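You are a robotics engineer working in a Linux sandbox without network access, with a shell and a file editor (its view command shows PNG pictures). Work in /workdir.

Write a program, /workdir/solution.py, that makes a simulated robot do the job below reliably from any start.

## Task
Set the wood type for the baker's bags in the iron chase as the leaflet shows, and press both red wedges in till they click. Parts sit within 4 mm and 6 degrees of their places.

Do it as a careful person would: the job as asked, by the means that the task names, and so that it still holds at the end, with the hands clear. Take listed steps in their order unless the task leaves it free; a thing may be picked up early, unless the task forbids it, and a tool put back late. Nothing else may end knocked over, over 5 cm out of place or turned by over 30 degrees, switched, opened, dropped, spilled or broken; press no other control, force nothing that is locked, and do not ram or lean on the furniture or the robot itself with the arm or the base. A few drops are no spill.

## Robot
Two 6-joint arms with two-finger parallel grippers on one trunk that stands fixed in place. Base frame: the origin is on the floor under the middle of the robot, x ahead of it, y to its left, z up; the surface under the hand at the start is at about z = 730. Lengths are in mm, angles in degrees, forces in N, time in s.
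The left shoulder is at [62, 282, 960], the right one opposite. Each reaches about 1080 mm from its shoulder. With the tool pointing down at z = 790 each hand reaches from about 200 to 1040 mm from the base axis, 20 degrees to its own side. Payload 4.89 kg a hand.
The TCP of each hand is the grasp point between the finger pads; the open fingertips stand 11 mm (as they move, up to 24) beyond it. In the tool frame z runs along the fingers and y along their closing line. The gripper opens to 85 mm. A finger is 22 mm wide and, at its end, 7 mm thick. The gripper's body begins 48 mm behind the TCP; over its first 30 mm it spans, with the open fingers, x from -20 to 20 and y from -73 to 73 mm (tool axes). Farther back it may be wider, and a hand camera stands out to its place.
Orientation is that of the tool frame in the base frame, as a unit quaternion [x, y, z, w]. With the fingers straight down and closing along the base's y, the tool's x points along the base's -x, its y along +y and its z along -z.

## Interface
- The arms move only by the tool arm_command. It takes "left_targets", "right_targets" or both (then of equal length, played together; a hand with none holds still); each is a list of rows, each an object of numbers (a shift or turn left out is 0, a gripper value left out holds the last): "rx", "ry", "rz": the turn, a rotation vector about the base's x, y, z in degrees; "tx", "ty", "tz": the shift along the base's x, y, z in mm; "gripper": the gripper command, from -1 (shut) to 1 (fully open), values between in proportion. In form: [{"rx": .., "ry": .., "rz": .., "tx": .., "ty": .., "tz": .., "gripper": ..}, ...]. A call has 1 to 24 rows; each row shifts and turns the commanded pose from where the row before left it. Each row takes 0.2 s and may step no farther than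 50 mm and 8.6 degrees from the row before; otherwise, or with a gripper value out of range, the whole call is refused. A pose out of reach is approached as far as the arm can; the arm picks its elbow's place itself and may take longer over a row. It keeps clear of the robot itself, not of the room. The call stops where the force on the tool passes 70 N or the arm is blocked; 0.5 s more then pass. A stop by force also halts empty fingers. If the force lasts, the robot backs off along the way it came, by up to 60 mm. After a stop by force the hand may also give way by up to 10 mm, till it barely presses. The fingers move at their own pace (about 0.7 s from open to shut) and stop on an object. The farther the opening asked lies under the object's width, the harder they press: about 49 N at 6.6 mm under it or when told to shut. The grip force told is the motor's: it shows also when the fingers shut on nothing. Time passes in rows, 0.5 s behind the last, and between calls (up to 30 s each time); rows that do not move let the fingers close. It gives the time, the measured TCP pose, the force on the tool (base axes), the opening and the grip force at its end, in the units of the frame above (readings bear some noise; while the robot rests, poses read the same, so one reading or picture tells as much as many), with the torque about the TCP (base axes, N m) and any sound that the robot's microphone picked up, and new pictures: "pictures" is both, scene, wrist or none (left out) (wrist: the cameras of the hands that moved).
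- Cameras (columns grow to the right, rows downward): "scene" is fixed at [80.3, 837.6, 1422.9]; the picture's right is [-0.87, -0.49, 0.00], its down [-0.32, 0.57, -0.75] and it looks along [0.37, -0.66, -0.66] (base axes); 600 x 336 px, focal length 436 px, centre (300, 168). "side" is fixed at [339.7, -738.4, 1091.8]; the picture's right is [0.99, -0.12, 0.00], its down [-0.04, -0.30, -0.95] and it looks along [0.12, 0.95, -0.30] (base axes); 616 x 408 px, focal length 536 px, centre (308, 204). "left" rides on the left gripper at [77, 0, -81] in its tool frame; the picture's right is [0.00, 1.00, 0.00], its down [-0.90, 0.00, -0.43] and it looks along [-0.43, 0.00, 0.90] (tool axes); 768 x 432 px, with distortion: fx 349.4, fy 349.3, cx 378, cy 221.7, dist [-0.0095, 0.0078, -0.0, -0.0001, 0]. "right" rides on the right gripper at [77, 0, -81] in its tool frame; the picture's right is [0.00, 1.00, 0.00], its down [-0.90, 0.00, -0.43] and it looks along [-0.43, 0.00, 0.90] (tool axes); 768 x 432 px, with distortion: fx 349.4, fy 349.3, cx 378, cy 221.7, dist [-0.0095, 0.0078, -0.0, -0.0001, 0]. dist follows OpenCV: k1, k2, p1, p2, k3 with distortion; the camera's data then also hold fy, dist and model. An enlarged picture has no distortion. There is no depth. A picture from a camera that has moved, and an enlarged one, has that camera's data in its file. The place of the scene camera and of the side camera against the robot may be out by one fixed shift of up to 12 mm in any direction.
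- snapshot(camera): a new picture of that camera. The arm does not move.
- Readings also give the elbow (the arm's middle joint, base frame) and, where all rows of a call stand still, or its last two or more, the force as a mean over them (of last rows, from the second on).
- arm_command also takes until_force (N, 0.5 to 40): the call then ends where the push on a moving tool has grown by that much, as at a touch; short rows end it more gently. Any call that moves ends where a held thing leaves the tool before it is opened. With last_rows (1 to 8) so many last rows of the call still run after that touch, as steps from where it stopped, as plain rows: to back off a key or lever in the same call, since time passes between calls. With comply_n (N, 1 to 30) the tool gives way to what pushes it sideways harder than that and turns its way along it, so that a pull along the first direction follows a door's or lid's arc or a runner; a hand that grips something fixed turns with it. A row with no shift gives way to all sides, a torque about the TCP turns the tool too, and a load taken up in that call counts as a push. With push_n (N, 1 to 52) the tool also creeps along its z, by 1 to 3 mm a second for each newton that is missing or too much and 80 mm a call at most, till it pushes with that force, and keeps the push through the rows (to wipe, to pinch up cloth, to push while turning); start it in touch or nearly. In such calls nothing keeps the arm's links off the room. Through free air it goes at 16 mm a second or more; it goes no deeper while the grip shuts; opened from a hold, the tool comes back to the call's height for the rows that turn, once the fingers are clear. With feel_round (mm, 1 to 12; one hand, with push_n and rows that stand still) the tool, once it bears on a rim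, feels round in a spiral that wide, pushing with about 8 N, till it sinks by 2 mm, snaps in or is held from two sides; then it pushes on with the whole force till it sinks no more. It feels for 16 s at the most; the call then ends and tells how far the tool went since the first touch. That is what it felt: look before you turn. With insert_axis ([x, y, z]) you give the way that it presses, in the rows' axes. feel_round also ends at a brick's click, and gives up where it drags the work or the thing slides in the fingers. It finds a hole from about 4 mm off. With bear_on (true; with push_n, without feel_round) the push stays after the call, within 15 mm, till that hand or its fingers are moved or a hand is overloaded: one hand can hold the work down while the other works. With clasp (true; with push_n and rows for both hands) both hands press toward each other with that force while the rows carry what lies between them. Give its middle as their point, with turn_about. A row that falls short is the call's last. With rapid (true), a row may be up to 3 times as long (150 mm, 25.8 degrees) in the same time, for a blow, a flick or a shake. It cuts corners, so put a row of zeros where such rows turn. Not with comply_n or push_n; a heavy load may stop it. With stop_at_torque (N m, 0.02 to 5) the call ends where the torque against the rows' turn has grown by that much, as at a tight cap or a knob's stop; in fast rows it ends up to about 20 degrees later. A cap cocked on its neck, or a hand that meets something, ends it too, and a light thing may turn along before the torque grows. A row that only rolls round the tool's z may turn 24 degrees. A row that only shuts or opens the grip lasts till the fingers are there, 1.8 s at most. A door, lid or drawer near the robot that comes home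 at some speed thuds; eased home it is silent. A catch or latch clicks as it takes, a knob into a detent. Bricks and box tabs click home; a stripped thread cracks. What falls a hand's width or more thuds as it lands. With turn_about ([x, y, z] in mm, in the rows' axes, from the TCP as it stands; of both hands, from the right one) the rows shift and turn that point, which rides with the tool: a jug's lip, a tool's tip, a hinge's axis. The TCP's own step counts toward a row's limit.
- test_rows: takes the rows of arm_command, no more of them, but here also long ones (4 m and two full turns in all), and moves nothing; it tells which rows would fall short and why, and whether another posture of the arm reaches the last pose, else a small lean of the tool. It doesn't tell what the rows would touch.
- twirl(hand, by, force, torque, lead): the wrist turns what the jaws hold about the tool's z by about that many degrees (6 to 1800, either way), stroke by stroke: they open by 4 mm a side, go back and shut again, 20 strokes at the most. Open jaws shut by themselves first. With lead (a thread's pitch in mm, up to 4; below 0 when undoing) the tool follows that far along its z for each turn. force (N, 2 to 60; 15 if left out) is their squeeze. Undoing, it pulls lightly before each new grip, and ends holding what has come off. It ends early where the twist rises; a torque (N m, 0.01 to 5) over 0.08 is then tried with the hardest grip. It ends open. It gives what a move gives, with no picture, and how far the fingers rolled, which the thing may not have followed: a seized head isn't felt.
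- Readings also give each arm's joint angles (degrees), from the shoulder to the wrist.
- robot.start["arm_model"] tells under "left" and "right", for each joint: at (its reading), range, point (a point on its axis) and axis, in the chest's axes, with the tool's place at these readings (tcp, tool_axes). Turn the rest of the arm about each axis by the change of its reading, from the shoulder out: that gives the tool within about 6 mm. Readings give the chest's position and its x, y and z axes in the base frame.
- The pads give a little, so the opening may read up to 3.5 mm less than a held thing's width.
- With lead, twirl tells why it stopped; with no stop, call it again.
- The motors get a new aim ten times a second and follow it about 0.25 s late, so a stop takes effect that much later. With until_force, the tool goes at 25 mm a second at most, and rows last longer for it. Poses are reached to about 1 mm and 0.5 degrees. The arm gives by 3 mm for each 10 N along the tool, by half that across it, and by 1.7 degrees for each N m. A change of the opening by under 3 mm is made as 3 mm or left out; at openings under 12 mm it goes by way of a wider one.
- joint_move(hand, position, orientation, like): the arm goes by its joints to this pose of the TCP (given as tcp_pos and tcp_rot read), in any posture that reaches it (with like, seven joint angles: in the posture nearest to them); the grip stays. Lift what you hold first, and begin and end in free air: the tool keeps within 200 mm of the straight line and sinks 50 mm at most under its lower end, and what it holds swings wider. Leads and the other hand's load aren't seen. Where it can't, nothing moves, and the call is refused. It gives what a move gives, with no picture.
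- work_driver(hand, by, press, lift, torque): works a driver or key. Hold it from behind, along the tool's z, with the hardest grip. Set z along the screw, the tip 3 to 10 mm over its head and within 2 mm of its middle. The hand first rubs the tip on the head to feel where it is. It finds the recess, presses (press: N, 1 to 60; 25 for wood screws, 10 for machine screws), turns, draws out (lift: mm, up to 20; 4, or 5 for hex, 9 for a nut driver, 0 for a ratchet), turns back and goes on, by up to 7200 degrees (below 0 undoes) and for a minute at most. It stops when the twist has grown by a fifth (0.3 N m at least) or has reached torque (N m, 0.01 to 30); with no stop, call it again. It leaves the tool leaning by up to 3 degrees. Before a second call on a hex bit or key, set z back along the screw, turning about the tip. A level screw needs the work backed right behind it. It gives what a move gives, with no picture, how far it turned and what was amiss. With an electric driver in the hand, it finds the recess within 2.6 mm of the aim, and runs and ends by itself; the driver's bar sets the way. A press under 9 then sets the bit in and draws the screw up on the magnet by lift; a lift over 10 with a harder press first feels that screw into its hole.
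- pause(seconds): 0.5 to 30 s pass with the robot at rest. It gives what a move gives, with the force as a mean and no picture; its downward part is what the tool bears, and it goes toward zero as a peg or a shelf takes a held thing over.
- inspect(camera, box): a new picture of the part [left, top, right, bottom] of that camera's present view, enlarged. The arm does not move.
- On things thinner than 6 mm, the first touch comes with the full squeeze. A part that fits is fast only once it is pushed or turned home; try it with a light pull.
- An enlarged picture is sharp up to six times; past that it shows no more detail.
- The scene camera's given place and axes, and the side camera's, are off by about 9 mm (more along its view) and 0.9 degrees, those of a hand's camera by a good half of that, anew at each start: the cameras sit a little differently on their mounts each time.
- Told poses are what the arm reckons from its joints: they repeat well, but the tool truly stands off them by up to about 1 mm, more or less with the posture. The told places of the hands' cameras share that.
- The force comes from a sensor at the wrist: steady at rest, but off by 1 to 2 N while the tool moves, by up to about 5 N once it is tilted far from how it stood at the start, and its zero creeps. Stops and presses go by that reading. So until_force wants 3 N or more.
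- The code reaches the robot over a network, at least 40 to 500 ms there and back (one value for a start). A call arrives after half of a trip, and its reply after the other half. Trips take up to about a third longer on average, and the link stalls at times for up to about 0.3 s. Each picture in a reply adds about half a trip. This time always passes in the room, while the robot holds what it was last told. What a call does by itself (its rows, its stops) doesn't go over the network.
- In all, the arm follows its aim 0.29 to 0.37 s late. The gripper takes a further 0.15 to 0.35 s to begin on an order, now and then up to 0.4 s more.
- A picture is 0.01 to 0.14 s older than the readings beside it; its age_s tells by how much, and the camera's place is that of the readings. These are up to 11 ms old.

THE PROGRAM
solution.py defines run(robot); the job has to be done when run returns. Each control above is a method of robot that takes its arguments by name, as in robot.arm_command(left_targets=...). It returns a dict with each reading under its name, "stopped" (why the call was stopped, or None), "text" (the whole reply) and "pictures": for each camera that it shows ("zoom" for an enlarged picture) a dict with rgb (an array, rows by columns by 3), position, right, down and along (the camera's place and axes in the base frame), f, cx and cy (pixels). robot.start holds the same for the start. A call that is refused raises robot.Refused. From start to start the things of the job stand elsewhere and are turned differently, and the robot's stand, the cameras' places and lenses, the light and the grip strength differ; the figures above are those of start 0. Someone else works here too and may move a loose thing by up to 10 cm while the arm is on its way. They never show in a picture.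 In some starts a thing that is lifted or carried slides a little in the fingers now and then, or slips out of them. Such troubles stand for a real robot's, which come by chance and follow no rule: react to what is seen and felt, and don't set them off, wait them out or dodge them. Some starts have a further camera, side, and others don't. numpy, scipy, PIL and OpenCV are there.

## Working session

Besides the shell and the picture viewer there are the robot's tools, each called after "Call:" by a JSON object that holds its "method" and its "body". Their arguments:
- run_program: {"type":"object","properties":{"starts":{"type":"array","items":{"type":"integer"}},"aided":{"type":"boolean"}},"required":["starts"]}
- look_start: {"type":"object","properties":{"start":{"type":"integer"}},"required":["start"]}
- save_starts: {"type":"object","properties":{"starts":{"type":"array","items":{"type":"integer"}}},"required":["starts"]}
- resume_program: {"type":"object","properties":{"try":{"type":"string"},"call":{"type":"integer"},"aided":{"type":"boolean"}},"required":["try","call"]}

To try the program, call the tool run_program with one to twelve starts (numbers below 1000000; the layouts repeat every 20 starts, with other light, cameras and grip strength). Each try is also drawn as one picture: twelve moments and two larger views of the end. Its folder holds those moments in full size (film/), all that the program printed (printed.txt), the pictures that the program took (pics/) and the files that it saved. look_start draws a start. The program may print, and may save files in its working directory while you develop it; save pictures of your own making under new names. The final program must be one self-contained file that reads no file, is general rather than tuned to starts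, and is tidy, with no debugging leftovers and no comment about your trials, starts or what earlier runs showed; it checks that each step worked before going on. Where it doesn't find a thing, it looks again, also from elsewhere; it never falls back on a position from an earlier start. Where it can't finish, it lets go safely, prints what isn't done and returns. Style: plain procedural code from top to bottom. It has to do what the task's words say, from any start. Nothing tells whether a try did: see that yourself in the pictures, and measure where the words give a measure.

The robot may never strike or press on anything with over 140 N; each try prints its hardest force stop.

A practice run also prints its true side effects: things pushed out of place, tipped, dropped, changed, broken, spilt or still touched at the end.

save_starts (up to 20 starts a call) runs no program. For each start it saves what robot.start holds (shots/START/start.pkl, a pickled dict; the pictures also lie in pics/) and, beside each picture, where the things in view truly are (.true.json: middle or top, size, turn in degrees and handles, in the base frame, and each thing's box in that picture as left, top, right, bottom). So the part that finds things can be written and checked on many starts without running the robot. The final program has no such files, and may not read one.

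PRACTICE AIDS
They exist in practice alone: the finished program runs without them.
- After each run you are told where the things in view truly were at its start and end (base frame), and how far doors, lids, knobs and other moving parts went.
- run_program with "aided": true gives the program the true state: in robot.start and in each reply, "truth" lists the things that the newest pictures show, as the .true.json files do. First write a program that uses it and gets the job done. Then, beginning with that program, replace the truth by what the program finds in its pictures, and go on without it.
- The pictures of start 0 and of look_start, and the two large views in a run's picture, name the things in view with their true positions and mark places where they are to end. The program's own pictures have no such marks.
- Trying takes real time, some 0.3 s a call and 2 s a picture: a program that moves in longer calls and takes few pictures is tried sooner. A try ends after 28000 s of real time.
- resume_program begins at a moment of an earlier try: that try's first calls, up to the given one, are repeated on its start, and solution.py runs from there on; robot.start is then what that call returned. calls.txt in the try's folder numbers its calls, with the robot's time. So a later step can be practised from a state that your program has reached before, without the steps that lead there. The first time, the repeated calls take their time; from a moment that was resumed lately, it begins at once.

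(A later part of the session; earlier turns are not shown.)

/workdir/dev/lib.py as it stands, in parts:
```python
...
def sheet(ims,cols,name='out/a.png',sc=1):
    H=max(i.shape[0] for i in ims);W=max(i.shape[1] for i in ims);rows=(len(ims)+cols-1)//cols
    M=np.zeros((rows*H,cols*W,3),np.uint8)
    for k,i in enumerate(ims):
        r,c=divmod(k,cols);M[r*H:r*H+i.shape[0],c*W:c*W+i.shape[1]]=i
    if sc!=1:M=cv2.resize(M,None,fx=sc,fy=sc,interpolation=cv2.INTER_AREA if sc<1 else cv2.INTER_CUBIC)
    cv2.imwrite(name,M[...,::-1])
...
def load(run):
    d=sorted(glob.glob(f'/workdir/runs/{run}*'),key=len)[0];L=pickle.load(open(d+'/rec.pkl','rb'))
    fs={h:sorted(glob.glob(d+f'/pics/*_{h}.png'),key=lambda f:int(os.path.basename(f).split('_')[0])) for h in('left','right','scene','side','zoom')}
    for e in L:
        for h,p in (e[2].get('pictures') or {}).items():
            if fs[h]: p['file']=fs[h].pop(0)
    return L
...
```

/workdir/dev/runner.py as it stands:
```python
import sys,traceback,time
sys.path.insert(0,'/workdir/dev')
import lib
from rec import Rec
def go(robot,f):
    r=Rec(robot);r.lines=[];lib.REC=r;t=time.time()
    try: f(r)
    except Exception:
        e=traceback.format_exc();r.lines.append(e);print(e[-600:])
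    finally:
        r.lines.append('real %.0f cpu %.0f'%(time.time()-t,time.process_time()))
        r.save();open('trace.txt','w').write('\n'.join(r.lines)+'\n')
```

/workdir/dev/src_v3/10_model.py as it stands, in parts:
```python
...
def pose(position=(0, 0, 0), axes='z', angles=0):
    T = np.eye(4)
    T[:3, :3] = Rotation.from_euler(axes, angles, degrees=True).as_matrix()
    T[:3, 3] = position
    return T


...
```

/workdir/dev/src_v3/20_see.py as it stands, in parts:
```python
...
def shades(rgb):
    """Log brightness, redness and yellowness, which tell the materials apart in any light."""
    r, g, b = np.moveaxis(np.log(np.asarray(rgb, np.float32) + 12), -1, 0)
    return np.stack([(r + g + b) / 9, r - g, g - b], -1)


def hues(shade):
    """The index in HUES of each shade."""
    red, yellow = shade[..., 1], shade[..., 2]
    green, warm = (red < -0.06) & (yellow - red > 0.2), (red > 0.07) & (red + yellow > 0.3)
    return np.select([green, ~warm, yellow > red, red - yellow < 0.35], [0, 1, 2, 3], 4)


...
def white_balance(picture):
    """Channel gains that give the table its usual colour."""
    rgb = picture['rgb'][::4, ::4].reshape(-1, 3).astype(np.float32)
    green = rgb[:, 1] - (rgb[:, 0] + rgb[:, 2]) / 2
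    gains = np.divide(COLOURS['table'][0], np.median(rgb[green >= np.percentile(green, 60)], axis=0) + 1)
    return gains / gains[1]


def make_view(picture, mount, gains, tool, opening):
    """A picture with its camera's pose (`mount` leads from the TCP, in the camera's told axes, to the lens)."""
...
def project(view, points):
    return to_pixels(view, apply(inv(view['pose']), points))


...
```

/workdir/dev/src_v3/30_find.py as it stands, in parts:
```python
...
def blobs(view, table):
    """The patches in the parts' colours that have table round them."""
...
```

Call:
{"method": "run_program", "body": {"starts": [28,34,40,57,142,263,384,505,626,747,873,998]}}

```text
start 28: the program ran to its end; ended at 1062 s after 431 calls; force stops 0; side effects: none; picture: runs/022_start28/film.png
truly, at the start (base frame, mm): iron chase middle [673.0, 48.0, 742.0], turned 81.0 degrees; letter f block middle [815.0, 96.0, 742.0], turned -37.0 degrees; letter r block middle [753.0, 248.0, 742.0], turned 37.0 degrees; letter e block middle [589.0, -173.0, 742.0], turned 127.0 degrees; letter s block middle [652.0, -264.0, 742.0], turned 126.0 degrees; letter h block middle [562.0, -342.0, 742.0], turned 117.0 degrees; spacer strip middle [501.0, 116.0, 737.0], turned -118.0 degrees; letter b block middle [739.0, 405.0, 742.0], turned -10.0 degrees; letter r block middle [839.0, 167.0, 742.0], turned 107.0 degrees; letter e block middle [549.0, 401.0, 742.0], turned -154.0 degrees; letter a block middle [815.0, -32.0, 742.0], turned 23.0 degrees; letter d block middle [629.0, 365.0, 742.0], turned -138.0 degrees; spacer strip middle [749.0, -252.0, 737.0], turned 64.0 degrees; locking wedge middle [656.0, 212.0, 737.0], turned -85.0 degrees; locking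 wedge middle [771.0, -140.0, 737.0], turned 147.0 degrees; letter n block middle [668.0, -105.0, 742.0], turned -88.0 degrees
truly, at the end (base frame, mm): iron chase middle [673.0, 48.0, 742.0], turned 81.0 degrees; letter f block middle [641.0, 111.0, 754.0], turned 81.0 degrees; letter r block middle [637.0, 85.0, 754.0], turned 81.0 degrees; letter e block middle [633.0, 59.0, 754.0], turned 81.0 degrees; letter s block middle [628.0, 33.0, 754.0], turned -99.0 degrees; letter h block middle [623.0, 4.0, 754.0], turned -99.0 degrees; spacer strip middle [660.0, 51.0, 749.0], turned 81.0 degrees; letter b block middle [697.0, 101.0, 754.0], turned 81.0 degrees; letter r block middle [693.0, 74.0, 754.0], turned 81.0 degrees; letter e block middle [688.0, 48.0, 754.0], turned 81.0 degrees; letter a block middle [684.0, 22.0, 754.0], turned 81.0 degrees; letter d block middle [679.0, -6.0, 754.0], turned 81.0 degrees; spacer strip middle [717.0, 41.0, 749.0], turned -99.0 degrees; locking wedge middle [737.0, 73.0, 753.0], turned -99.0 degrees; locking wedge middle [726.0, 4.0, 753.0], turned 81.0 degrees
Trying again: the letter D slipped out of the fingers.
Trying again: the part has slid in the fingers.
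FRESH BREAD is set, and both wedges have clicked in.

start 34: the program ran to its end; ended at 1147 s after 428 calls; force stops 0; side effects: none; picture: runs/022_start34/film.png
truly, at the start (base frame, mm): iron chase middle [466.0, 0.0, 742.0], turned -95.0 degrees; letter f block middle [465.0, 182.0, 742.0], turned 52.0 degrees; letter r block middle [396.0, 342.0, 742.0], turned -19.0 degrees; letter e block middle [663.0, 24.0, 742.0], turned -8.0 degrees; letter s block middle [410.0, -372.0, 742.0], turned 62.0 degrees; letter h block middle [688.0, -256.0, 742.0], turned -39.0 degrees; spacer strip middle [538.0, 344.0, 737.0], turned 104.0 degrees; letter b block middle [616.0, 111.0, 742.0], turned -155.0 degrees; letter r block middle [723.0, 68.0, 742.0], turned -126.0 degrees; letter e block middle [590.0, -96.0, 742.0], turned -4.0 degrees; letter a block middle [394.0, -228.0, 742.0], turned 19.0 degrees; letter d block middle [387.0, 154.0, 742.0], turned 21.0 degrees; spacer strip middle [588.0, -510.0, 737.0], turned -85.0 degrees; locking wedge middle [673.0, 216.0, 737.0], turned -8.0 degrees; locking wedge middle [632.0, -222.0, 737.0], turned 104.0 degrees; letter n block middle [568.0, -205.0, 742.0], turned -88.0 degrees
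truly, at the end (base frame, mm): iron chase middle [466.0, 0.0, 742.0], turned -95.0 degrees; letter f block middle [503.0, -60.0, 754.0], turned -95.0 degrees; letter r block middle [448.0, -28.0, 754.0], turned -95.0 degrees; letter e block middle [451.0, -1.0, 754.0], turned -95.0 degrees; letter s block middle [509.0, 19.0, 754.0], turned -95.0 degrees; letter h block middle [512.0, 48.0, 754.0], turned -95.0 degrees; spacer strip middle [479.0, -2.0, 749.0], turned 85.0 degrees; letter b block middle [446.0, -55.0, 754.0], turned -95.0 degrees; letter r block middle [505.0, -34.0, 754.0], turned -95.0 degrees; letter e block middle [507.0, -7.0, 754.0], turned -95.0 degrees; letter a block middle [453.0, 26.0, 754.0], turned -95.0 degrees; letter d block middle [455.0, 54.0, 754.0], turned -95.0 degrees; spacer strip middle [422.0, 4.0, 749.0], turned -95.0 degrees; locking wedge middle [410.0, 40.0, 753.0], turned 85.0 degrees; locking wedge middle [404.0, -30.0, 753.0], turned 85.0 degrees; letter p block middle [490.0, -205.0, 742.0], turned -94.0 degrees
Trying again: the wedge slipped out of the fingers.
FRESH BREAD is set, and both wedges have clicked in.

start 40: the program ran to its end; ended at 965 s after 389 calls; force stops 0; side effects: none; picture: runs/022_start40/film.png
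truly, at the start (base frame, mm): iron chase middle [554.0, 118.0, 742.0], turned -80.0 degrees; letter f block middle [616.0, 384.0, 742.0], turned -174.0 degrees; letter r block middle [710.0, 301.0, 742.0], turned -124.0 degrees; letter e block middle [439.0, -213.0, 742.0], turned -74.0 degrees; letter s block middle [663.0, -121.0, 742.0], turned -90.0 degrees; letter h block middle [610.0, -263.0, 742.0], turned 135.0 degrees; spacer strip middle [504.0, 313.0, 737.0], turned 150.0 degrees; letter b block middle [670.0, 526.0, 742.0], turned 8.0 degrees; letter r block middle [461.0, 415.0, 742.0], turned 122.0 degrees; letter e block middle [698.0, 144.0, 742.0], turned -174.0 degrees; letter a block middle [582.0, -120.0, 742.0], turned 48.0 degrees; letter d block middle [550.0, 597.0, 742.0], turned -127.0 degrees; spacer strip middle [323.0, -142.0, 737.0], turned 91.0 degrees; locking wedge middle [595.0, 455.0, 737.0], turned 33.0 degrees; locking wedge middle [687.0, 86.0, 737.0], turned 140.0 degrees; letter n block middle [568.0, -55.0, 742.0], turned -88.0 degrees
truly, at the end (base frame, mm): iron chase middle [554.0, 118.0, 742.0], turned -80.0 degrees; letter f block middle [606.0, 70.0, 754.0], turned -80.0 degrees; letter r block middle [601.0, 96.0, 754.0], turned -80.0 degrees; letter e block middle [596.0, 122.0, 754.0], turned -80.0 degrees; letter s block middle [591.0, 148.0, 754.0], turned -80.0 degrees; letter h block middle [586.0, 177.0, 754.0], turned 100.0 degrees; spacer strip middle [511.0, 110.0, 749.0], turned -80.0 degrees; letter b block middle [550.0, 60.0, 754.0], turned -80.0 degrees; letter r block middle [545.0, 87.0, 754.0], turned -80.0 degrees; letter e block middle [540.0, 113.0, 754.0], turned -80.0 degrees; letter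 a block middle [535.0, 140.0, 754.0], turned -80.0 degrees; letter d block middle [530.0, 167.0, 754.0], turned -80.0 degrees; spacer strip middle [567.0, 121.0, 749.0], turned 100.0 degrees; locking wedge middle [490.0, 142.0, 753.0], turned 101.0 degrees; locking wedge middle [502.0, 73.0, 753.0], turned -79.0 degrees
Trying again: the letter F is no longer where it was.
FRESH BREAD is set, and both wedges have clicked in.

start 57: the program ran to its end; ended at 1007 s after 406 calls; force stops 0; side effects: none; picture: runs/022_start57/film.png
truly, at the start (base frame, mm): iron chase middle [655.0, -66.0, 742.0], turned 5.0 degrees; letter f block middle [549.0, 331.0, 742.0], turned -114.0 degrees; letter r block middle [635.0, 162.0, 742.0], turned 172.0 degrees; letter e block middle [536.0, -287.0, 742.0], turned -42.0 degrees; letter s block middle [414.0, -261.0, 742.0], turned -123.0 degrees; letter h block middle [323.0, -363.0, 742.0], turned 40.0 degrees; spacer strip middle [677.0, 324.0, 737.0], turned 141.0 degrees; letter b block middle [690.0, 70.0, 742.0], turned 166.0 degrees; letter r block middle [547.0, 74.0, 742.0], turned 130.0 degrees; letter e block middle [500.0, -114.0, 742.0], turned 23.0 degrees; letter a block middle [636.0, -219.0, 742.0], turned -63.0 degrees; letter d block middle [461.0, 308.0, 742.0], turned -13.0 degrees; spacer strip middle [515.0, -539.0, 737.0], turned 114.0 degrees; locking wedge middle [397.0, 37.0, 737.0], turned -50.0 degrees; locking wedge middle [669.0, -492.0, 737.0], turned 32.0 degrees; letter n block middle [568.0, -205.0, 742.0], turned -88.0 degrees
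truly, at the end (base frame, mm): iron chase middle [655.0, -66.0, 742.0], turned 5.0 degrees; letter f block middle [708.0, -19.0, 754.0], turned 5.0 degrees; letter r block middle [685.0, -78.0, 754.0], turned 5.0 degrees; letter e block middle [659.0, -80.0, 754.0], turned 5.0 degrees; letter s block middle [628.0, -26.0, 754.0], turned -175.0 degrees; letter h block middle [600.0, -29.0, 754.0], turned -175.0 degrees; spacer strip middle [654.0, -52.0, 749.0], turned 5.0 degrees; letter b block middle [712.0, -75.0, 754.0], turned 5.0 degrees; letter r block middle [681.0, -21.0, 754.0], turned 5.0 degrees; letter e block middle [655.0, -24.0, 754.0], turned 5.0 degrees; letter a block middle [632.0, -83.0, 754.0], turned 5.0 degrees; letter d block middle [604.0, -85.0, 754.0], turned 5.0 degrees; spacer strip middle [659.0, -110.0, 749.0], turned 5.0 degrees; locking wedge middle [695.0, -121.0, 753.0], turned -175.0 degrees; locking wedge middle [626.0, -128.0, 753.0], turned -175.0 degrees; letter p block middle [490.0, -205.0, 742.0], turned -94.0 degrees
FRESH BREAD is set, and both wedges have clicked in.

start 142: the program ran to its end; ended at 1070 s after 399 calls; force stops 0; side effects: none; picture: runs/022_start142/film.png
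truly, at the start (base frame, mm): iron chase middle [727.0, 97.0, 742.0], turned -179.0 degrees; letter f block middle [515.0, 360.0, 742.0], turned -141.0 degrees; letter r block middle [679.0, 231.0, 742.0], turned -20.0 degrees; letter e block middle [746.0, -203.0, 742.0], turned -80.0 degrees; letter s block middle [491.0, -135.0, 742.0], turned -128.0 degrees; letter h block middle [778.0, -277.0, 742.0], turned -9.0 degrees; spacer strip middle [722.0, 484.0, 737.0], turned 48.0 degrees; letter b block middle [570.0, 46.0, 742.0], turned 18.0 degrees; letter r block middle [730.0, 295.0, 742.0], turned -105.0 degrees; letter e block middle [882.0, 124.0, 742.0], turned 73.0 degrees; letter a block middle [558.0, -37.0, 742.0], turned 143.0 degrees; letter d block middle [758.0, 388.0, 742.0], turned 75.0 degrees; spacer strip middle [741.0, -125.0, 737.0], turned 164.0 degrees; locking wedge middle [790.0, 249.0, 737.0], turned 49.0 degrees; locking wedge middle [611.0, -117.0, 737.0], turned 79.0 degrees; letter p block middle [640.0, -55.0, 742.0], turned -94.0 degrees
truly, at the end (base frame, mm): iron chase middle [727.0, 97.0, 742.0], turned -179.0 degrees; letter f block middle [671.0, 54.0, 754.0], turned -179.0 degrees; letter r block middle [697.0, 54.0, 754.0], turned -179.0 degrees; letter e block middle [724.0, 55.0, 754.0], turned -179.0 degrees; letter s block middle [750.0, 56.0, 754.0], turned 1.0 degrees; letter h block middle [779.0, 56.0, 754.0], turned -179.0 degrees; spacer strip middle [726.0, 141.0, 749.0], turned 1.0 degrees; letter b block middle [670.0, 110.0, 754.0], turned -179.0 degrees; letter r block middle [698.0, 111.0, 754.0], turned -179.0 degrees; letter e block middle [724.0, 112.0, 754.0], turned -179.0 degrees; letter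 a block middle [751.0, 112.0, 754.0], turned -179.0 degrees; letter d block middle [779.0, 113.0, 754.0], turned -179.0 degrees; spacer strip middle [727.0, 83.0, 749.0], turned -179.0 degrees; locking wedge middle [760.0, 157.0, 753.0], turned -179.0 degrees; locking wedge middle [690.0, 155.0, 753.0], turned 2.0 degrees
FRESH BREAD is set, and both wedges have clicked in.

start 263: the program ran to its end; ended at 931 s after 371 calls; force stops 0; side effects: none; picture: runs/022_start263/film.png
truly, at the start (base frame, mm): iron chase middle [772.0, 39.0, 742.0], turned 107.0 degrees; letter f block middle [528.0, 12.0, 742.0], turned -24.0 degrees; letter r block middle [728.0, 257.0, 742.0], turned 41.0 degrees; letter e block middle [800.0, -238.0, 742.0], turned -17.0 degrees; letter s block middle [659.0, -260.0, 742.0], turned -132.0 degrees; letter h block middle [734.0, -129.0, 742.0], turned 89.0 degrees; spacer strip middle [486.0, 291.0, 737.0], turned -135.0 degrees; letter b block middle [602.0, 180.0, 742.0], turned -78.0 degrees; letter r block middle [682.0, 351.0, 742.0], turned 51.0 degrees; letter e block middle [734.0, 184.0, 742.0], turned 109.0 degrees; letter a block middle [649.0, -164.0, 742.0], turned -75.0 degrees; letter d block middle [619.0, 82.0, 742.0], turned 79.0 degrees; spacer strip middle [695.0, -388.0, 737.0], turned 177.0 degrees; locking wedge middle [694.0, 419.0, 737.0], turned 7.0 degrees; locking wedge middle [604.0, -52.0, 737.0], turned 18.0 degrees; letter n block middle [668.0, -105.0, 742.0], turned -88.0 degrees
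truly, at the end (base frame, mm): iron chase middle [772.0, 39.0, 742.0], turned 107.0 degrees; letter f block middle [715.0, 81.0, 754.0], turned 107.0 degrees; letter r block middle [723.0, 55.0, 754.0], turned 107.0 degrees; letter e block middle [786.0, 45.0, 754.0], turned 107.0 degrees; letter s block middle [738.0, 5.0, 754.0], turned -73.0 degrees; letter h block middle [747.0, -23.0, 754.0], turned 107.0 degrees; spacer strip middle [759.0, 35.0, 749.0], turned -73.0 degrees; letter b block middle [770.0, 96.0, 754.0], turned 107.0 degrees; letter r block middle [778.0, 70.0, 754.0], turned 107.0 degrees; letter e block middle [731.0, 30.0, 754.0], turned 107.0 degrees; letter a block middle [793.0, 19.0, 754.0], turned 107.0 degrees; letter d block middle [802.0, -8.0, 754.0], turned 107.0 degrees; spacer strip middle [815.0, 51.0, 749.0], turned 107.0 degrees; locking wedge middle [838.0, 22.0, 753.0], turned 107.0 degrees; locking wedge middle [818.0, 89.0, 753.0], turned -73.0 degrees
Trying again: the wedge does not seem to sit in its place.
FRESH BREAD is set, and both wedges have clicked in.

start 384: the program ran to its end; ended at 962 s after 407 calls; force stops 0; side effects: none; picture: runs/022_start384/film.png
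truly, at the start (base frame, mm): iron chase middle [730.0, -69.0, 742.0], turned 90.0 degrees; letter f block middle [553.0, 143.0, 742.0], turned -66.0 degrees; letter r block middle [631.0, 299.0, 742.0], turned -50.0 degrees; letter e block middle [764.0, -465.0, 742.0], turned -30.0 degrees; letter s block middle [904.0, -140.0, 742.0], turned -83.0 degrees; letter h block middle [502.0, -189.0, 742.0], turned 24.0 degrees; spacer strip middle [768.0, 134.0, 737.0], turned -82.0 degrees; letter b block middle [828.0, 79.0, 742.0], turned 47.0 degrees; letter r block middle [698.0, 299.0, 742.0], turned 33.0 degrees; letter e block middle [714.0, 168.0, 742.0], turned 170.0 degrees; letter a block middle [779.0, -359.0, 742.0], turned 63.0 degrees; letter d block middle [587.0, -92.0, 742.0], turned -19.0 degrees; spacer strip middle [752.0, -290.0, 737.0], turned 21.0 degrees; locking wedge middle [566.0, 66.0, 737.0], turned -103.0 degrees; locking wedge middle [579.0, -157.0, 737.0], turned -94.0 degrees; letter p block middle [640.0, -205.0, 742.0], turned -94.0 degrees
truly, at the end (base frame, mm): iron chase middle [730.0, -69.0, 742.0], turned 90.0 degrees; letter f block middle [688.0, -12.0, 754.0], turned 90.0 degrees; letter r block middle [688.0, -38.0, 754.0], turned 90.0 degrees; letter e block middle [745.0, -67.0, 754.0], turned 90.0 degrees; letter s block middle [688.0, -91.0, 754.0], turned 90.0 degrees; letter h block middle [687.0, -121.0, 754.0], turned 90.0 degrees; spacer strip middle [716.0, -69.0, 749.0], turned 90.0 degrees; letter b block middle [745.0, -13.0, 754.0], turned 90.0 degrees; letter r block middle [745.0, -40.0, 754.0], turned 90.0 degrees; letter e block middle [688.0, -65.0, 754.0], turned 90.0 degrees; letter a block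 middle [744.0, -94.0, 754.0], turned 90.0 degrees; letter d block middle [744.0, -122.0, 754.0], turned 90.0 degrees; spacer strip middle [774.0, -69.0, 749.0], turned 90.0 degrees; locking wedge middle [789.0, -34.0, 753.0], turned 90.0 degrees; locking wedge middle [788.0, -104.0, 753.0], turned -90.0 degrees; letter p block middle [640.0, -205.0, 742.0], turned -94.0 degrees
Trying again: the letter R slipped out of the fingers.
FRESH BREAD is set, and both wedges have clicked in.

start 505: the program ran to its end; ended at 958 s after 400 calls; force stops 0; side effects: none; picture: runs/022_start505/film.png
truly, at the start (base frame, mm): iron chase middle [595.0, 27.0, 742.0], turned 4.0 degrees; letter f block middle [529.0, 212.0, 742.0], turned 148.0 degrees; letter r block middle [607.0, 275.0, 742.0], turned 72.0 degrees; letter e block middle [573.0, -340.0, 742.0], turned -110.0 degrees; letter s block middle [353.0, -141.0, 742.0], turned -118.0 degrees; letter h block middle [733.0, -32.0, 742.0], turned 165.0 degrees; spacer strip middle [770.0, 307.0, 737.0], turned -110.0 degrees; letter b block middle [618.0, 169.0, 742.0], turned 71.0 degrees; letter r block middle [556.0, 466.0, 742.0], turned -94.0 degrees; letter e block middle [757.0, 129.0, 742.0], turned 5.0 degrees; letter a block middle [484.0, -210.0, 742.0], turned 115.0 degrees; letter d block middle [542.0, 347.0, 742.0], turned -69.0 degrees; spacer strip middle [671.0, -285.0, 737.0], turned -88.0 degrees; locking wedge middle [653.0, 421.0, 737.0], turned 102.0 degrees; locking wedge middle [778.0, -178.0, 737.0], turned -14.0 degrees; printed bag stack middle [915.0, -310.0, 740.0], turned -94.0 degrees
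truly, at the end (base frame, mm): iron chase middle [595.0, 27.0, 742.0], turned 4.0 degrees; letter f block middle [649.0, 73.0, 754.0], turned 4.0 degrees; letter r block middle [622.0, 71.0, 754.0], turned 4.0 degrees; letter e block middle [599.0, 13.0, 754.0], turned 4.0 degrees; letter s block middle [569.0, 67.0, 754.0], turned -176.0 degrees; letter h block middle [541.0, 65.0, 754.0], turned -176.0 degrees; spacer strip middle [598.0, -17.0, 749.0], turned -176.0 degrees; letter b block middle [652.0, 17.0, 754.0], turned 4.0 degrees; letter r block middle [625.0, 15.0, 754.0], turned 4.0 degrees; letter e block middle [596.0, 69.0, 754.0], turned 4.0 degrees; letter a block middle [572.0, 10.0, 754.0], turned 4.0 degrees; letter d block middle [543.0, 8.0, 754.0], turned 4.0 degrees; spacer strip middle [595.0, 41.0, 749.0], turned 4.0 degrees; locking wedge middle [565.0, -34.0, 753.0], turned 4.0 degrees; locking wedge middle [635.0, -29.0, 753.0], turned 4.0 degrees
FRESH BREAD is set, and both wedges have clicked in.

start 626: the program ran to its end; ended at 1021 s after 390 calls; force stops 0; side effects: none; picture: runs/022_start626/film.png
truly, at the start (base frame, mm): iron chase middle [707.0, -105.0, 742.0], turned -161.0 degrees; letter f block middle [563.0, -53.0, 742.0], turned -179.0 degrees; letter r block middle [564.0, 269.0, 742.0], turned -114.0 degrees; letter e block middle [556.0, -132.0, 742.0], turned -25.0 degrees; letter s block middle [523.0, -477.0, 742.0], turned 87.0 degrees; letter h block middle [675.0, -522.0, 742.0], turned 31.0 degrees; spacer strip middle [728.0, 206.0, 737.0], turned -6.0 degrees; letter b block middle [507.0, 81.0, 742.0], turned 12.0 degrees; letter r block middle [601.0, 175.0, 742.0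], turned 105.0 degrees; letter e block middle [447.0, 255.0, 742.0], turned 73.0 degrees; letter a block middle [755.0, -334.0, 742.0], turned 90.0 degrees; letter d block middle [602.0, 95.0, 742.0], turned 178.0 degrees; spacer strip middle [617.0, -406.0, 737.0], turned 162.0 degrees; locking wedge middle [709.0, 289.0, 737.0], turned -42.0 degrees; locking wedge middle [438.0, -240.0, 737.0], turned 54.0 degrees; letter n block middle [618.0, -255.0, 742.0], turned -88.0 degrees
truly, at the end (base frame, mm): iron chase middle [707.0, -105.0, 742.0], turned -161.0 degrees; letter f block middle [667.0, -164.0, 754.0], turned -161.0 degrees; letter r block middle [674.0, -101.0, 754.0], turned -161.0 degrees; letter e block middle [717.0, -146.0, 754.0], turned -161.0 degrees; letter s block middle [742.0, -138.0, 754.0], turned 19.0 degrees; letter h block middle [769.0, -128.0, 754.0], turned -161.0 degrees; spacer strip middle [710.0, -119.0, 749.0], turned 19.0 degrees; letter b block middle [649.0, -110.0, 754.0], turned -161.0 degrees; letter r block middle [692.0, -155.0, 754.0], turned -161.0 degrees; letter e block middle [700.0, -92.0, 754.0], turned -161.0 degrees; letter a block middle [725.0, -83.0, 754.0], turned -161.0 degrees; letter d block middle [752.0, -74.0, 754.0], turned -161.0 degrees; spacer strip middle [692.0, -64.0, 749.0], turned -160.0 degrees; locking wedge middle [720.0, -38.0, 753.0], turned 19.0 degrees; locking wedge middle [654.0, -62.0, 753.0], turned 19.0 degrees; letter p block middle [540.0, -255.0, 742.0], turned -94.0 degrees
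Trying again: the letter S is no longer where it was.
FRESH BREAD is set, and both wedges have clicked in.

start 747: the program ran to its end; ended at 1013 s after 386 calls; force stops 0; side effects: none; picture: runs/022_start747/film.png
truly, at the start (base frame, mm): iron chase middle [587.0, 21.0, 742.0], turned 10.0 degrees; letter f block middle [652.0, 194.0, 742.0], turned -14.0 degrees; letter r block middle [800.0, 191.0, 742.0], turned 46.0 degrees; letter e block middle [647.0, -388.0, 742.0], turned 151.0 degrees; letter s block middle [507.0, -259.0, 742.0], turned -29.0 degrees; letter h block middle [816.0, -221.0, 742.0], turned 126.0 degrees; spacer strip middle [635.0, 320.0, 737.0], turned 2.0 degrees; letter b block middle [817.0, 26.0, 742.0], turned 154.0 degrees; letter r block middle [774.0, -61.0, 742.0], turned -42.0 degrees; letter e block middle [708.0, 418.0, 742.0], turned -139.0 degrees; letter a block middle [764.0, -301.0, 742.0], turned -178.0 degrees; letter d block middle [736.0, 60.0, 742.0], turned -124.0 degrees; spacer strip middle [710.0, -265.0, 737.0], turned -90.0 degrees; locking wedge middle [756.0, 318.0, 737.0], turned 178.0 degrees; locking wedge middle [559.0, -247.0, 737.0], turned -90.0 degrees; letter p block middle [590.0, -155.0, 742.0], turned -94.0 degrees
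truly, at the end (base frame, mm): iron chase middle [587.0, 21.0, 742.0], turned 10.0 degrees; letter f block middle [636.0, 72.0, 754.0], turned 10.0 degrees; letter r block middle [618.0, 11.0, 754.0], turned 10.0 degrees; letter e block middle [584.0, 63.0, 754.0], turned 10.0 degrees; letter s block middle [558.0, 59.0, 754.0], turned 10.0 degrees; letter h block middle [529.0, 54.0, 754.0], turned -170.0 degrees; spacer strip middle [594.0, -23.0, 749.0], turned 10.0 degrees; letter b block middle [645.0, 16.0, 754.0], turned 10.0 degrees; letter r block middle [610.0, 68.0, 754.0], turned 10.0 degrees; letter e block middle [592.0, 7.0, 754.0], turned 10.0 degrees; letter a block middle [565.0, 2.0, 754.0], turned 10.0 degrees; letter d block middle [537.0, -2.0, 754.0], turned 10.0 degrees; spacer strip middle [585.0, 34.0, 749.0], turned 10.0 degrees; locking wedge middle [563.0, -43.0, 753.0], turned -170.0 degrees; locking wedge middle [632.0, -31.0, 753.0], turned -171.0 degrees; letter p block middle [590.0, -155.0, 742.0], turned -94.0 degrees
FRESH BREAD is set, and both wedges have clicked in.

start 873: the program ran to its end; ended at 920 s after 372 calls; force stops 0; side effects: none; picture: runs/022_start873/film.png
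truly, at the start (base frame, mm): iron chase middle [581.0, 21.0, 742.0], turned 92.0 degrees; letter f block middle [876.0, 142.0, 742.0], turned 170.0 degrees; letter r block middle [450.0, 136.0, 742.0], turned 140.0 degrees; letter e block middle [555.0, -233.0, 742.0], turned -151.0 degrees; letter s block middle [786.0, -57.0, 742.0], turned -128.0 degrees; letter h block middle [867.0, -50.0, 742.0], turned 92.0 degrees; spacer strip middle [761.0, 360.0, 737.0], turned 68.0 degrees; letter b block middle [792.0, 156.0, 742.0], turned 108.0 degrees; letter r block middle [563.0, 158.0, 742.0], turned -51.0 degrees; letter e block middle [755.0, 91.0, 742.0], turned 160.0 degrees; letter a block middle [795.0, 26.0, 742.0], turned 138.0 degrees; letter d block middle [563.0, 246.0, 742.0], turned -140.0 degrees; spacer strip middle [696.0, -281.0, 737.0], turned 98.0 degrees; locking wedge middle [537.0, 328.0, 737.0], turned -49.0 degrees; locking wedge middle [729.0, -446.0, 737.0], turned 141.0 degrees; letter p block middle [640.0, -105.0, 742.0], turned -94.0 degrees
truly, at the end (base frame, mm): iron chase middle [581.0, 21.0, 742.0], turned 92.0 degrees; letter f block middle [537.0, 76.0, 754.0], turned 92.0 degrees; letter r block middle [538.0, 50.0, 754.0], turned 92.0 degrees; letter e block middle [539.0, 23.0, 754.0], turned 92.0 degrees; letter s block middle [540.0, -3.0, 754.0], turned -88.0 degrees; letter h block middle [541.0, -32.0, 754.0], turned 92.0 degrees; spacer strip middle [625.0, 22.0, 749.0], turned 92.0 degrees; letter b block middle [594.0, 77.0, 754.0], turned 92.0 degrees; letter r block middle [595.0, 50.0, 754.0], turned 92.0 degrees; letter e block middle [596.0, 23.0, 754.0], turned 92.0 degrees; letter a block middle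 [597.0, -3.0, 754.0], turned 92.0 degrees; letter d block middle [598.0, -32.0, 754.0], turned 92.0 degrees; spacer strip middle [567.0, 21.0, 749.0], turned 92.0 degrees; locking wedge middle [638.0, 58.0, 753.0], turned 92.0 degrees; locking wedge middle [641.0, -12.0, 753.0], turned 92.0 degrees
FRESH BREAD is set, and both wedges have clicked in.

start 998: the program ran to its end; ended at 642 s after 190 calls; force stops 0; side effects: none; picture: runs/022_start998/film.png
truly, at the start (base frame, mm): iron chase middle [551.0, 9.0, 742.0], turned 178.0 degrees; letter f block middle [378.0, 93.0, 742.0], turned 37.0 degrees; letter r block middle [781.0, 121.0, 742.0], turned -157.0 degrees; letter e block middle [431.0, -246.0, 742.0], turned -49.0 degrees; letter s block middle [558.0, -266.0, 742.0], turned 120.0 degrees; letter h block middle [683.0, -200.0, 742.0], turned 130.0 degrees; spacer strip middle [625.0, 284.0, 737.0], turned -178.0 degrees; letter b block middle [699.0, 418.0, 742.0], turned -25.0 degrees; letter r block middle [741.0, -73.0, 742.0], turned 32.0 degrees; letter e block middle [718.0, 113.0, 742.0], turned -22.0 degrees; letter a block middle [613.0, -410.0, 742.0], turned -123.0 degrees; letter d block middle [570.0, 194.0, 742.0], turned -158.0 degrees; spacer strip middle [696.0, -303.0, 737.0], turned 23.0 degrees; locking wedge middle [408.0, 358.0, 737.0], turned 135.0 degrees; locking wedge middle [762.0, -155.0, 737.0], turned -43.0 degrees; letter n block middle [618.0, -155.0, 742.0], turned -88.0 degrees
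truly, at the end (base frame, mm): iron chase middle [551.0, 9.0, 742.0], turned 178.0 degrees; letter f block middle [321.0, 65.0, 742.0], turned 37.0 degrees; letter r block middle [781.0, 121.0, 742.0], turned -157.0 degrees; letter e block middle [431.0, -246.0, 742.0], turned -49.0 degrees; letter s block middle [558.0, -266.0, 742.0], turned 120.0 degrees; letter h block middle [683.0, -200.0, 742.0], turned 130.0 degrees; spacer strip middle [625.0, 284.0, 737.0], turned -178.0 degrees; letter b block middle [699.0, 418.0, 742.0], turned -25.0 degrees; letter r block middle [741.0, -73.0, 742.0], turned 32.0 degrees; letter e block middle [718.0, 113.0, 742.0], turned -22.0 degrees; letter a block middle [613.0, -410.0, 742.0], turned -123.0 degrees; letter d block middle [570.0, 194.0, 742.0], turned -158.0 degrees; spacer strip middle [696.0, -303.0, 737.0], turned 23.0 degrees; locking wedge middle [408.0, 358.0, 737.0], turned 135.0 degrees; locking wedge middle [762.0, -155.0, 737.0], turned -43.0 degrees; letter p block middle [540.0, -155.0, 742.0], turned -94.0 degrees
Trying again: the letter F is no longer where it was.
Giving up: I cannot find the letter F.
Not done: the letter F (part 1) is not set; the letter R (part 2) is not set; the letter E (part 3) is not set; the letter S (part 4) is not set; the letter H (part 5) is not set; the strip (part 6) is not set; the letter B (part 7) is not set; the letter R (part 8) is not set; the letter E (part 9) is not set; the letter A (part 10) is not set; the letter D (part 11) is not set; the strip (part 12) is not set; the wedge (part 13) is not set; the wedge (part 14) is not set; wedge 1 has not clicked in; wedge 2 has not clicked in.
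```

```bash
cd /workdir && cp out/stub.py solution.py && cat solution.py && ls runs/022_start998/pics | wc -l && tail -3 runs/022_start998/calls.txt | cut -c1-200
```

```text
import sys; sys.path.insert(0,'/workdir/dev')
from runner import go
import lib
def run(robot): go(robot,lib.run_job)
220
188 637.3 s arm_command
189 640.0 s arm_command
190 642.2 s arm_command
```

Call:
{"method": "run_program", "body": {"starts": [998,263]}}

```text
start 998: the program ran to its end; ended at 1063 s after 399 calls; force stops 0; side effects: none; picture: runs/023_start998/film.png
truly, at the start (base frame, mm): iron chase middle [551.0, 9.0, 742.0], turned 178.0 degrees; letter f block middle [378.0, 93.0, 742.0], turned 37.0 degrees; letter r block middle [781.0, 121.0, 742.0], turned -157.0 degrees; letter e block middle [431.0, -246.0, 742.0], turned -49.0 degrees; letter s block middle [558.0, -266.0, 742.0], turned 120.0 degrees; letter h block middle [683.0, -200.0, 742.0], turned 130.0 degrees; spacer strip middle [625.0, 284.0, 737.0], turned -178.0 degrees; letter b block middle [699.0, 418.0, 742.0], turned -25.0 degrees; letter r block middle [741.0, -73.0, 742.0], turned 32.0 degrees; letter e block middle [718.0, 113.0, 742.0], turned -22.0 degrees; letter a block middle [613.0, -410.0, 742.0], turned -123.0 degrees; letter d block middle [570.0, 194.0, 742.0], turned -158.0 degrees; spacer strip middle [696.0, -303.0, 737.0], turned 23.0 degrees; locking wedge middle [408.0, 358.0, 737.0], turned 135.0 degrees; locking wedge middle [762.0, -155.0, 737.0], turned -43.0 degrees; letter n block middle [618.0, -155.0, 742.0], turned -88.0 degrees
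truly, at the end (base frame, mm): iron chase middle [551.0, 9.0, 742.0], turned 178.0 degrees; letter f block middle [493.0, -31.0, 754.0], turned 178.0 degrees; letter r block middle [523.0, 25.0, 754.0], turned 178.0 degrees; letter e block middle [550.0, 24.0, 754.0], turned 178.0 degrees; letter s block middle [572.0, -34.0, 754.0], turned -2.0 degrees; letter h block middle [601.0, -35.0, 754.0], turned -2.0 degrees; spacer strip middle [550.0, -5.0, 749.0], turned 178.0 degrees; letter b block middle [496.0, 26.0, 754.0], turned 178.0 degrees; letter r block middle [519.0, -32.0, 754.0], turned 178.0 degrees; letter e block middle [546.0, -33.0, 754.0], turned 178.0 degrees; letter a block middle [577.0, 23.0, 754.0], turned 178.0 degrees; letter d block middle [605.0, 21.0, 754.0], turned 178.0 degrees; spacer strip middle [553.0, 53.0, 749.0], turned -3.0 degrees; locking wedge middle [589.0, 66.0, 753.0], turned -2.0 degrees; locking wedge middle [519.0, 69.0, 753.0], turned -2.0 degrees; letter p block middle [540.0, -155.0, 742.0], turned -94.0 degrees
Trying again: the letter B is no longer where it was.
FRESH BREAD is set, and both wedges have clicked in.

start 263: the program ran to its end; ended at 870 s after 362 calls; force stops 0; side effects: none; picture: runs/023_start263/film.png
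truly, at the start (base frame, mm): iron chase middle [772.0, 39.0, 742.0], turned 107.0 degrees; letter f block middle [528.0, 12.0, 742.0], turned -24.0 degrees; letter r block middle [728.0, 257.0, 742.0], turned 41.0 degrees; letter e block middle [800.0, -238.0, 742.0], turned -17.0 degrees; letter s block middle [659.0, -260.0, 742.0], turned -132.0 degrees; letter h block middle [734.0, -129.0, 742.0], turned 89.0 degrees; spacer strip middle [486.0, 291.0, 737.0], turned -135.0 degrees; letter b block middle [602.0, 180.0, 742.0], turned -78.0 degrees; letter r block middle [682.0, 351.0, 742.0], turned 51.0 degrees; letter e block middle [734.0, 184.0, 742.0], turned 109.0 degrees; letter a block middle [649.0, -164.0, 742.0], turned -75.0 degrees; letter d block middle [619.0, 82.0, 742.0], turned 79.0 degrees; spacer strip middle [695.0, -388.0, 737.0], turned 177.0 degrees; locking wedge middle [694.0, 419.0, 737.0], turned 7.0 degrees; locking wedge middle [604.0, -52.0, 737.0], turned 18.0 degrees; letter n block middle [668.0, -105.0, 742.0], turned -88.0 degrees
truly, at the end (base frame, mm): iron chase middle [772.0, 39.0, 742.0], turned 107.0 degrees; letter f block middle [715.0, 81.0, 754.0], turned 107.0 degrees; letter r block middle [723.0, 55.0, 754.0], turned 107.0 degrees; letter e block middle [785.0, 45.0, 754.0], turned 107.0 degrees; letter s block middle [738.0, 5.0, 754.0], turned -73.0 degrees; letter h block middle [747.0, -23.0, 754.0], turned 107.0 degrees; spacer strip middle [759.0, 34.0, 749.0], turned 107.0 degrees; letter b block middle [770.0, 96.0, 754.0], turned 107.0 degrees; letter r block middle [778.0, 70.0, 754.0], turned 107.0 degrees; letter e block middle [731.0, 30.0, 754.0], turned 107.0 degrees; letter a block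 middle [793.0, 19.0, 754.0], turned 107.0 degrees; letter d block middle [802.0, -8.0, 754.0], turned 107.0 degrees; spacer strip middle [814.0, 51.0, 749.0], turned 107.0 degrees; locking wedge middle [838.0, 22.0, 753.0], turned 107.0 degrees; locking wedge middle [818.0, 89.0, 753.0], turned -73.0 degrees
FRESH BREAD is set, and both wedges have clicked in.
```

```bash
cd /workdir && ls runs/022_start998/pics | grep png | tr '\n' ' ' | cut -c1-1900; echo; cat runs/022_start998/pics/$(ls runs/022_start998/pics | grep json | sed -n 30p); cat > out/t26.py <<'E'
import sys; sys.path.insert(0,'dev')
from lib import *
fs=sorted(glob.glob('runs/022_start998/pics/*.png'))
P=np.array([321,65,750.])
for f in fs:
    d=json.load(open(f[:-3]+'json'))
    if 'left' not in f and 'right' not in f: continue
    R=np.array([d[k] for k in('right','down','along')]);q=R@(P-d['position'])
    uv=q[:2]/q[2]*349+(378,222)
    if q[2]>0 and -30<uv[0]<800 and -30<uv[1]<470: print(os.path.basename(f),np.round(d['position']),uv.round())
E
python out/t26.py
```

```text
000_left.png 000_right.png 000_scene.png 000_side.png 001_left.png 002_left.png 005_right.png 006_right.png 011_left.png 012_left.png 014_left.png 015_left.png 017_left.png 018_left.png 021_left.png 022_left.png 025_right.png 027_right.png 030_left.png 032_left.png 033_left.png 035_left.png 037_left.png 038_left.png 048_right.png 050_right.png 051_right.png 053_right.png 054_right.png 056_right.png 065_left.png 066_left.png 070_right.png 073_left.png 074_left.png 076_right.png 078_right.png 080_left.png 082_left.png 085_right.png 088_left.png 089_left.png 091_right.png 093_right.png 095_left.png 098_left.png 100_left.png 104_right.png 105_right.png 106_right.png 108_left.png 110_left.png 112_right.png 113_right.png 116_left.png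 120_right.png 123_left.png 125_left.png 126_left.png 129_right.png 130_right.png 132_left.png 136_right.png 137_right.png 141_left.png 144_right.png 145_right.png 149_left.png 151_left.png 152_left.png 154_right.png 155_right.png 158_left.png 162_right.png 163_right.png 166_left.png 169_right.png 173_left.png 176_right.png 180_left.png 183_right.png 184_right.png 185_right.png 186_right.png 189_right.png 190_right.png 191_right.png 192_right.png 193_right.png 195_right.png 197_right.png 198_right.png 200_left.png 201_left.png 204_right.png 205_right.png 207_left.png 208_left.png 212_right.png 213_right.png 214_right.png 215_right.png 218_left.png 221_right.png 222_right.png 224_right.png 225_right.png 226_right.png 229_left.png 232_right.png 

{"position": [543.4, -94.4, 951.5], "right": [-0.4923, 0.8705, 0.0047], "down": [0.8395, 0.4734, 0.2669], "along": [0.2301, 0.1353, -0.9637], "f": 349.4, "cx": 378.0, "cy": 221.7, "fy": 349.3, "dist": [-0.0095, 0.0078, -0.0, -0.0001, 0], "model": "radial", "age_s": 0.029}001_left.png [ 411.  290. 1162.] [179.  97.]
005_right.png [ 412. -290. 1161.] [691.  94.]
015_left.png [599. -30. 939.] [636. 470.]
021_left.png [ 374.  198. 1161.] [257. 172.]
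025_right.png [ 375. -197. 1160.] [601. 209.]
035_left.png [563. -54. 951.] [687. 378.]
048_right.png [562.  66. 951.] [-25. 209.]
073_left.png [ 374.  196. 1160.] [255. 171.]
076_right.png [ 375. -196. 1160.] [602. 209.]
095_left.png [333. 120. 925.] [271. 157.]
098_left.png [317.  47. 868.] [414. 106.]
100_left.png [334. 118. 924.] [270. 156.]
108_left.png [ 374.  196. 1160.] [255. 171.]
112_right.png [ 375. -196. 1162.] [602. 209.]
151_left.png [ 411.  290. 1161.] [180.  98.]
154_right.png [ 412. -290. 1161.] [690.  95.]
200_left.png [ 374.  197. 1162.] [254. 172.]
204_right.png [ 375. -196. 1162.] [602. 209.]
```

```bash
cd /workdir && python - <<'E'
import sys; sys.path.insert(0,'dev')
from lib import *
sheet([cv2.imread('runs/022_start998/pics/%s.png'%n)[...,::-1] for n in ('095_left','098_left','100_left','108_left','112_right','151_left')],2)
E
```

```text
(no output)
```

View /workdir/out/a.png

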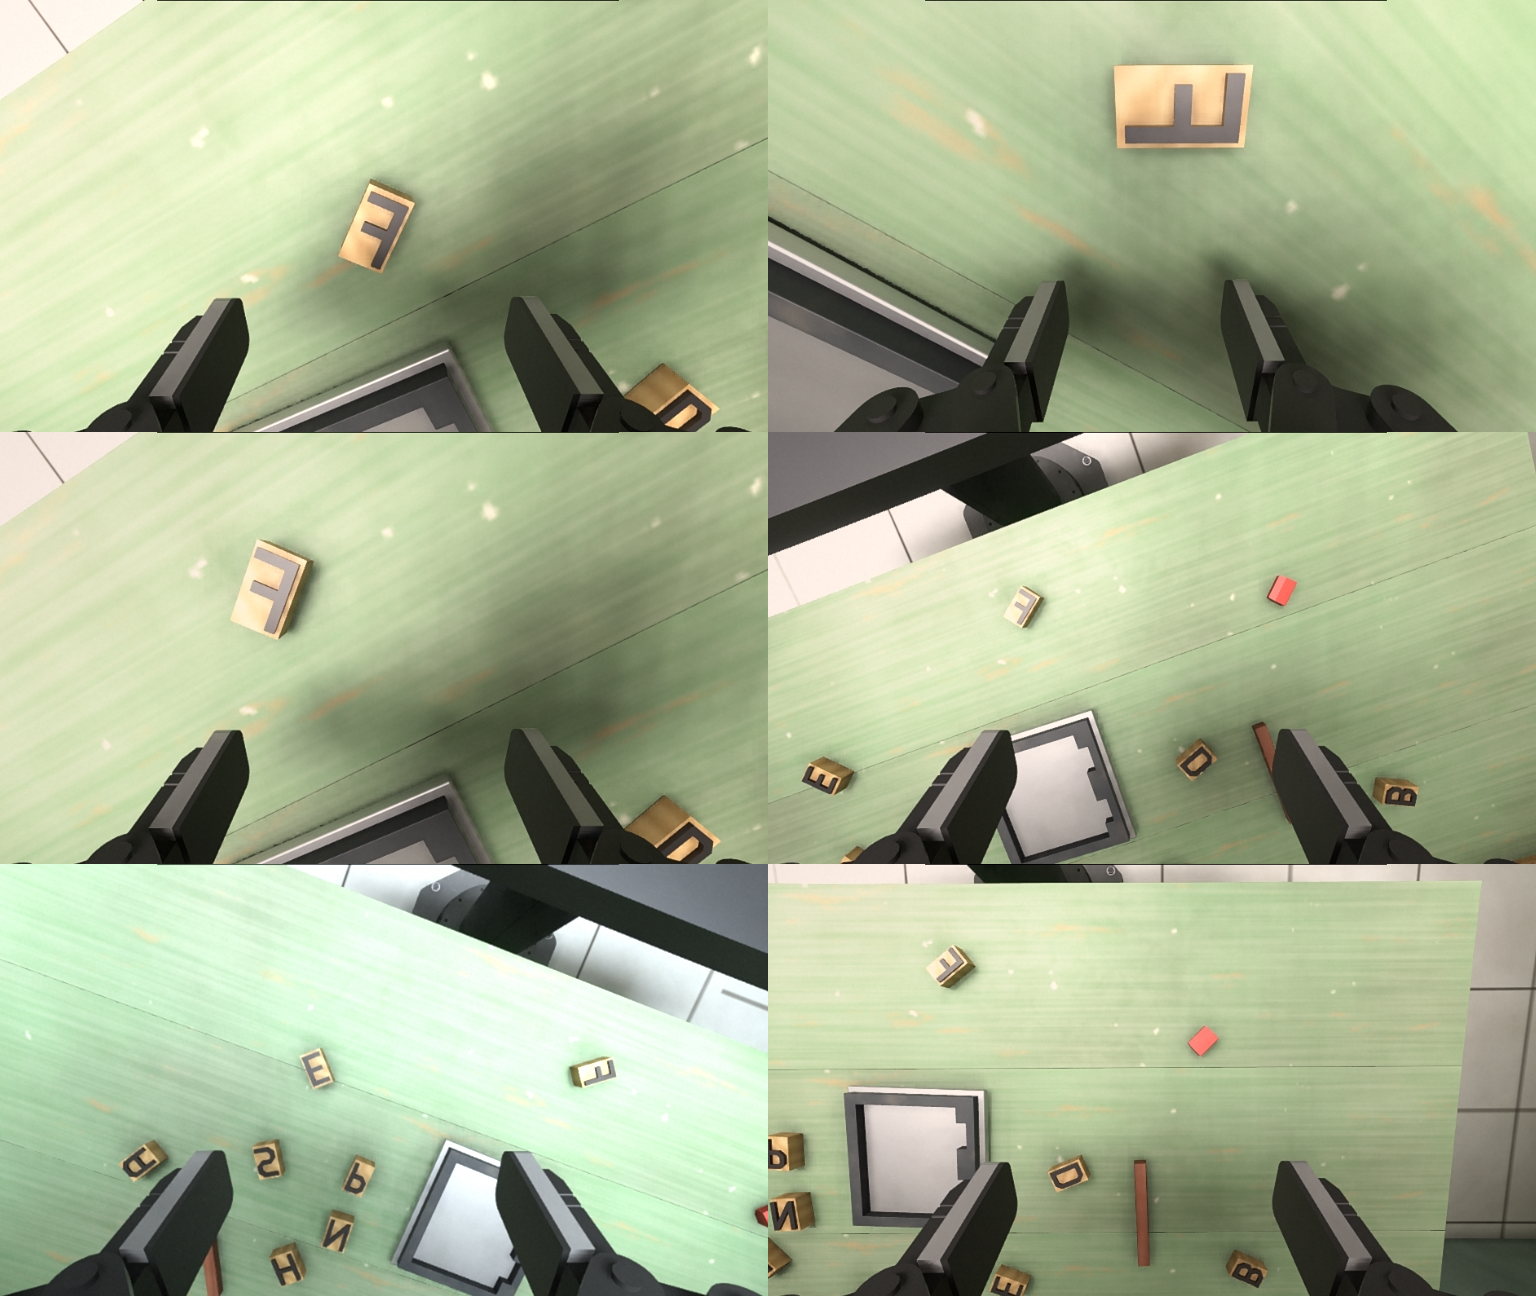

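```bash
cd /workdir && cat > out/glare.py <<'E'
import sys,re; sys.path.insert(0,'dev')
import lib
from lib import *
def pic(f):
    d=json.load(open(f[:-3]+'json'));d={k:np.array(v) if isinstance(v,list) else v for k,v in d.items()}
    d['rgb']=cv2.imread(f)[...,::-1].copy();return d
def viewf(f,op=85):
    h='left' if 'left' in os.path.basename(f) else 'right'
    p=pic(f);g=lib.white_balance(pic(os.path.dirname(f)+'/000_%s.png'%h))
    C=np.eye(4);C[:3,:3]=Rotation.from_matrix(np.column_stack([p[k] for k in('right','down','along')])).as_matrix();C[:3,3]=p['position']
    M=np.eye(4);M[:3,:3]=Rotation.from_matrix(np.array([[0,1,0],[-.9,0,-.43],[-.43,0,.9]]).T).as_matrix();M[:3,3]=(77,0,-81)
    tool=C@inv(M);mount=pose(M[:3,:3].T@M[:3,3])
    return dict(lib.make_view(p,mount,g,tool,op),hand=h,raw=p['rgb'],gains=g)
E
cat > out/t27.py <<'E'
import sys; sys.path.insert(0,'out')
from glare import *
ims=[]
pal=np.uint8([(0,160,0),(128,128,128),(255,220,0),(140,60,0),(255,0,0)])
for n in ('095_left','100_left','108_left','112_right','151_left'):
    v=viewf('runs/022_start998/pics/%s.png'%n)
    P=(378,93,750) if n[:3]=='095' else (321,65,750)
    u=np.int32(project(v,np.array(P,float)));w=np.s_[max(0,u[1]-60):max(0,u[1]-60)+120,u[0]-60:u[0]+60]
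    raw=v['raw'][w].reshape(-1,3);wood=raw[np.argsort(-raw[:,0].astype(int)*2+raw[:,1])[:200]].mean(0)
    print(n,v['gains'],'wood',wood,shades(wood*v['gains']),'table',raw[0],shades(raw[0]*v['gains']),[(b['family'],b['xy'].round()) for b in blobs(v,730) if norm(b['xy']-P[:2])<40])
    ims.append(np.vstack([v['raw'][w],pal[hues(v['shades'][w])]]))
sheet(ims,5,sc=2)
E
python out/t27.py
```

```text
095_left [0.91 1.   0.97] wood [252.75 204.81 147.43] [1.77 0.11 0.34] table [229 242 198] [ 1.81 -0.14  0.22] [('block', array([386.,  87.]))]
100_left [0.91 1.   0.97] wood [253.25 218.41 170.71] [1.79 0.05 0.26] table [223 228 189] [ 1.79 -0.11  0.21] []
108_left [0.91 1.   0.97] wood [253.5  237.28 197.5 ] [ 1.81 -0.02  0.2 ] table [167 162 143] [ 1.7  -0.06  0.14] []
112_right [1.01 1.   0.91] wood [254.91 254.59 235.15] [1.84 0.01 0.16] table [246 255 247] [ 1.85 -0.03  0.12] []
151_left [0.91 1.   0.97] wood [253.99 234.06 190.91] [ 1.81 -0.01  0.22] table [227 230 195] [ 1.8  -0.1   0.19] []
```

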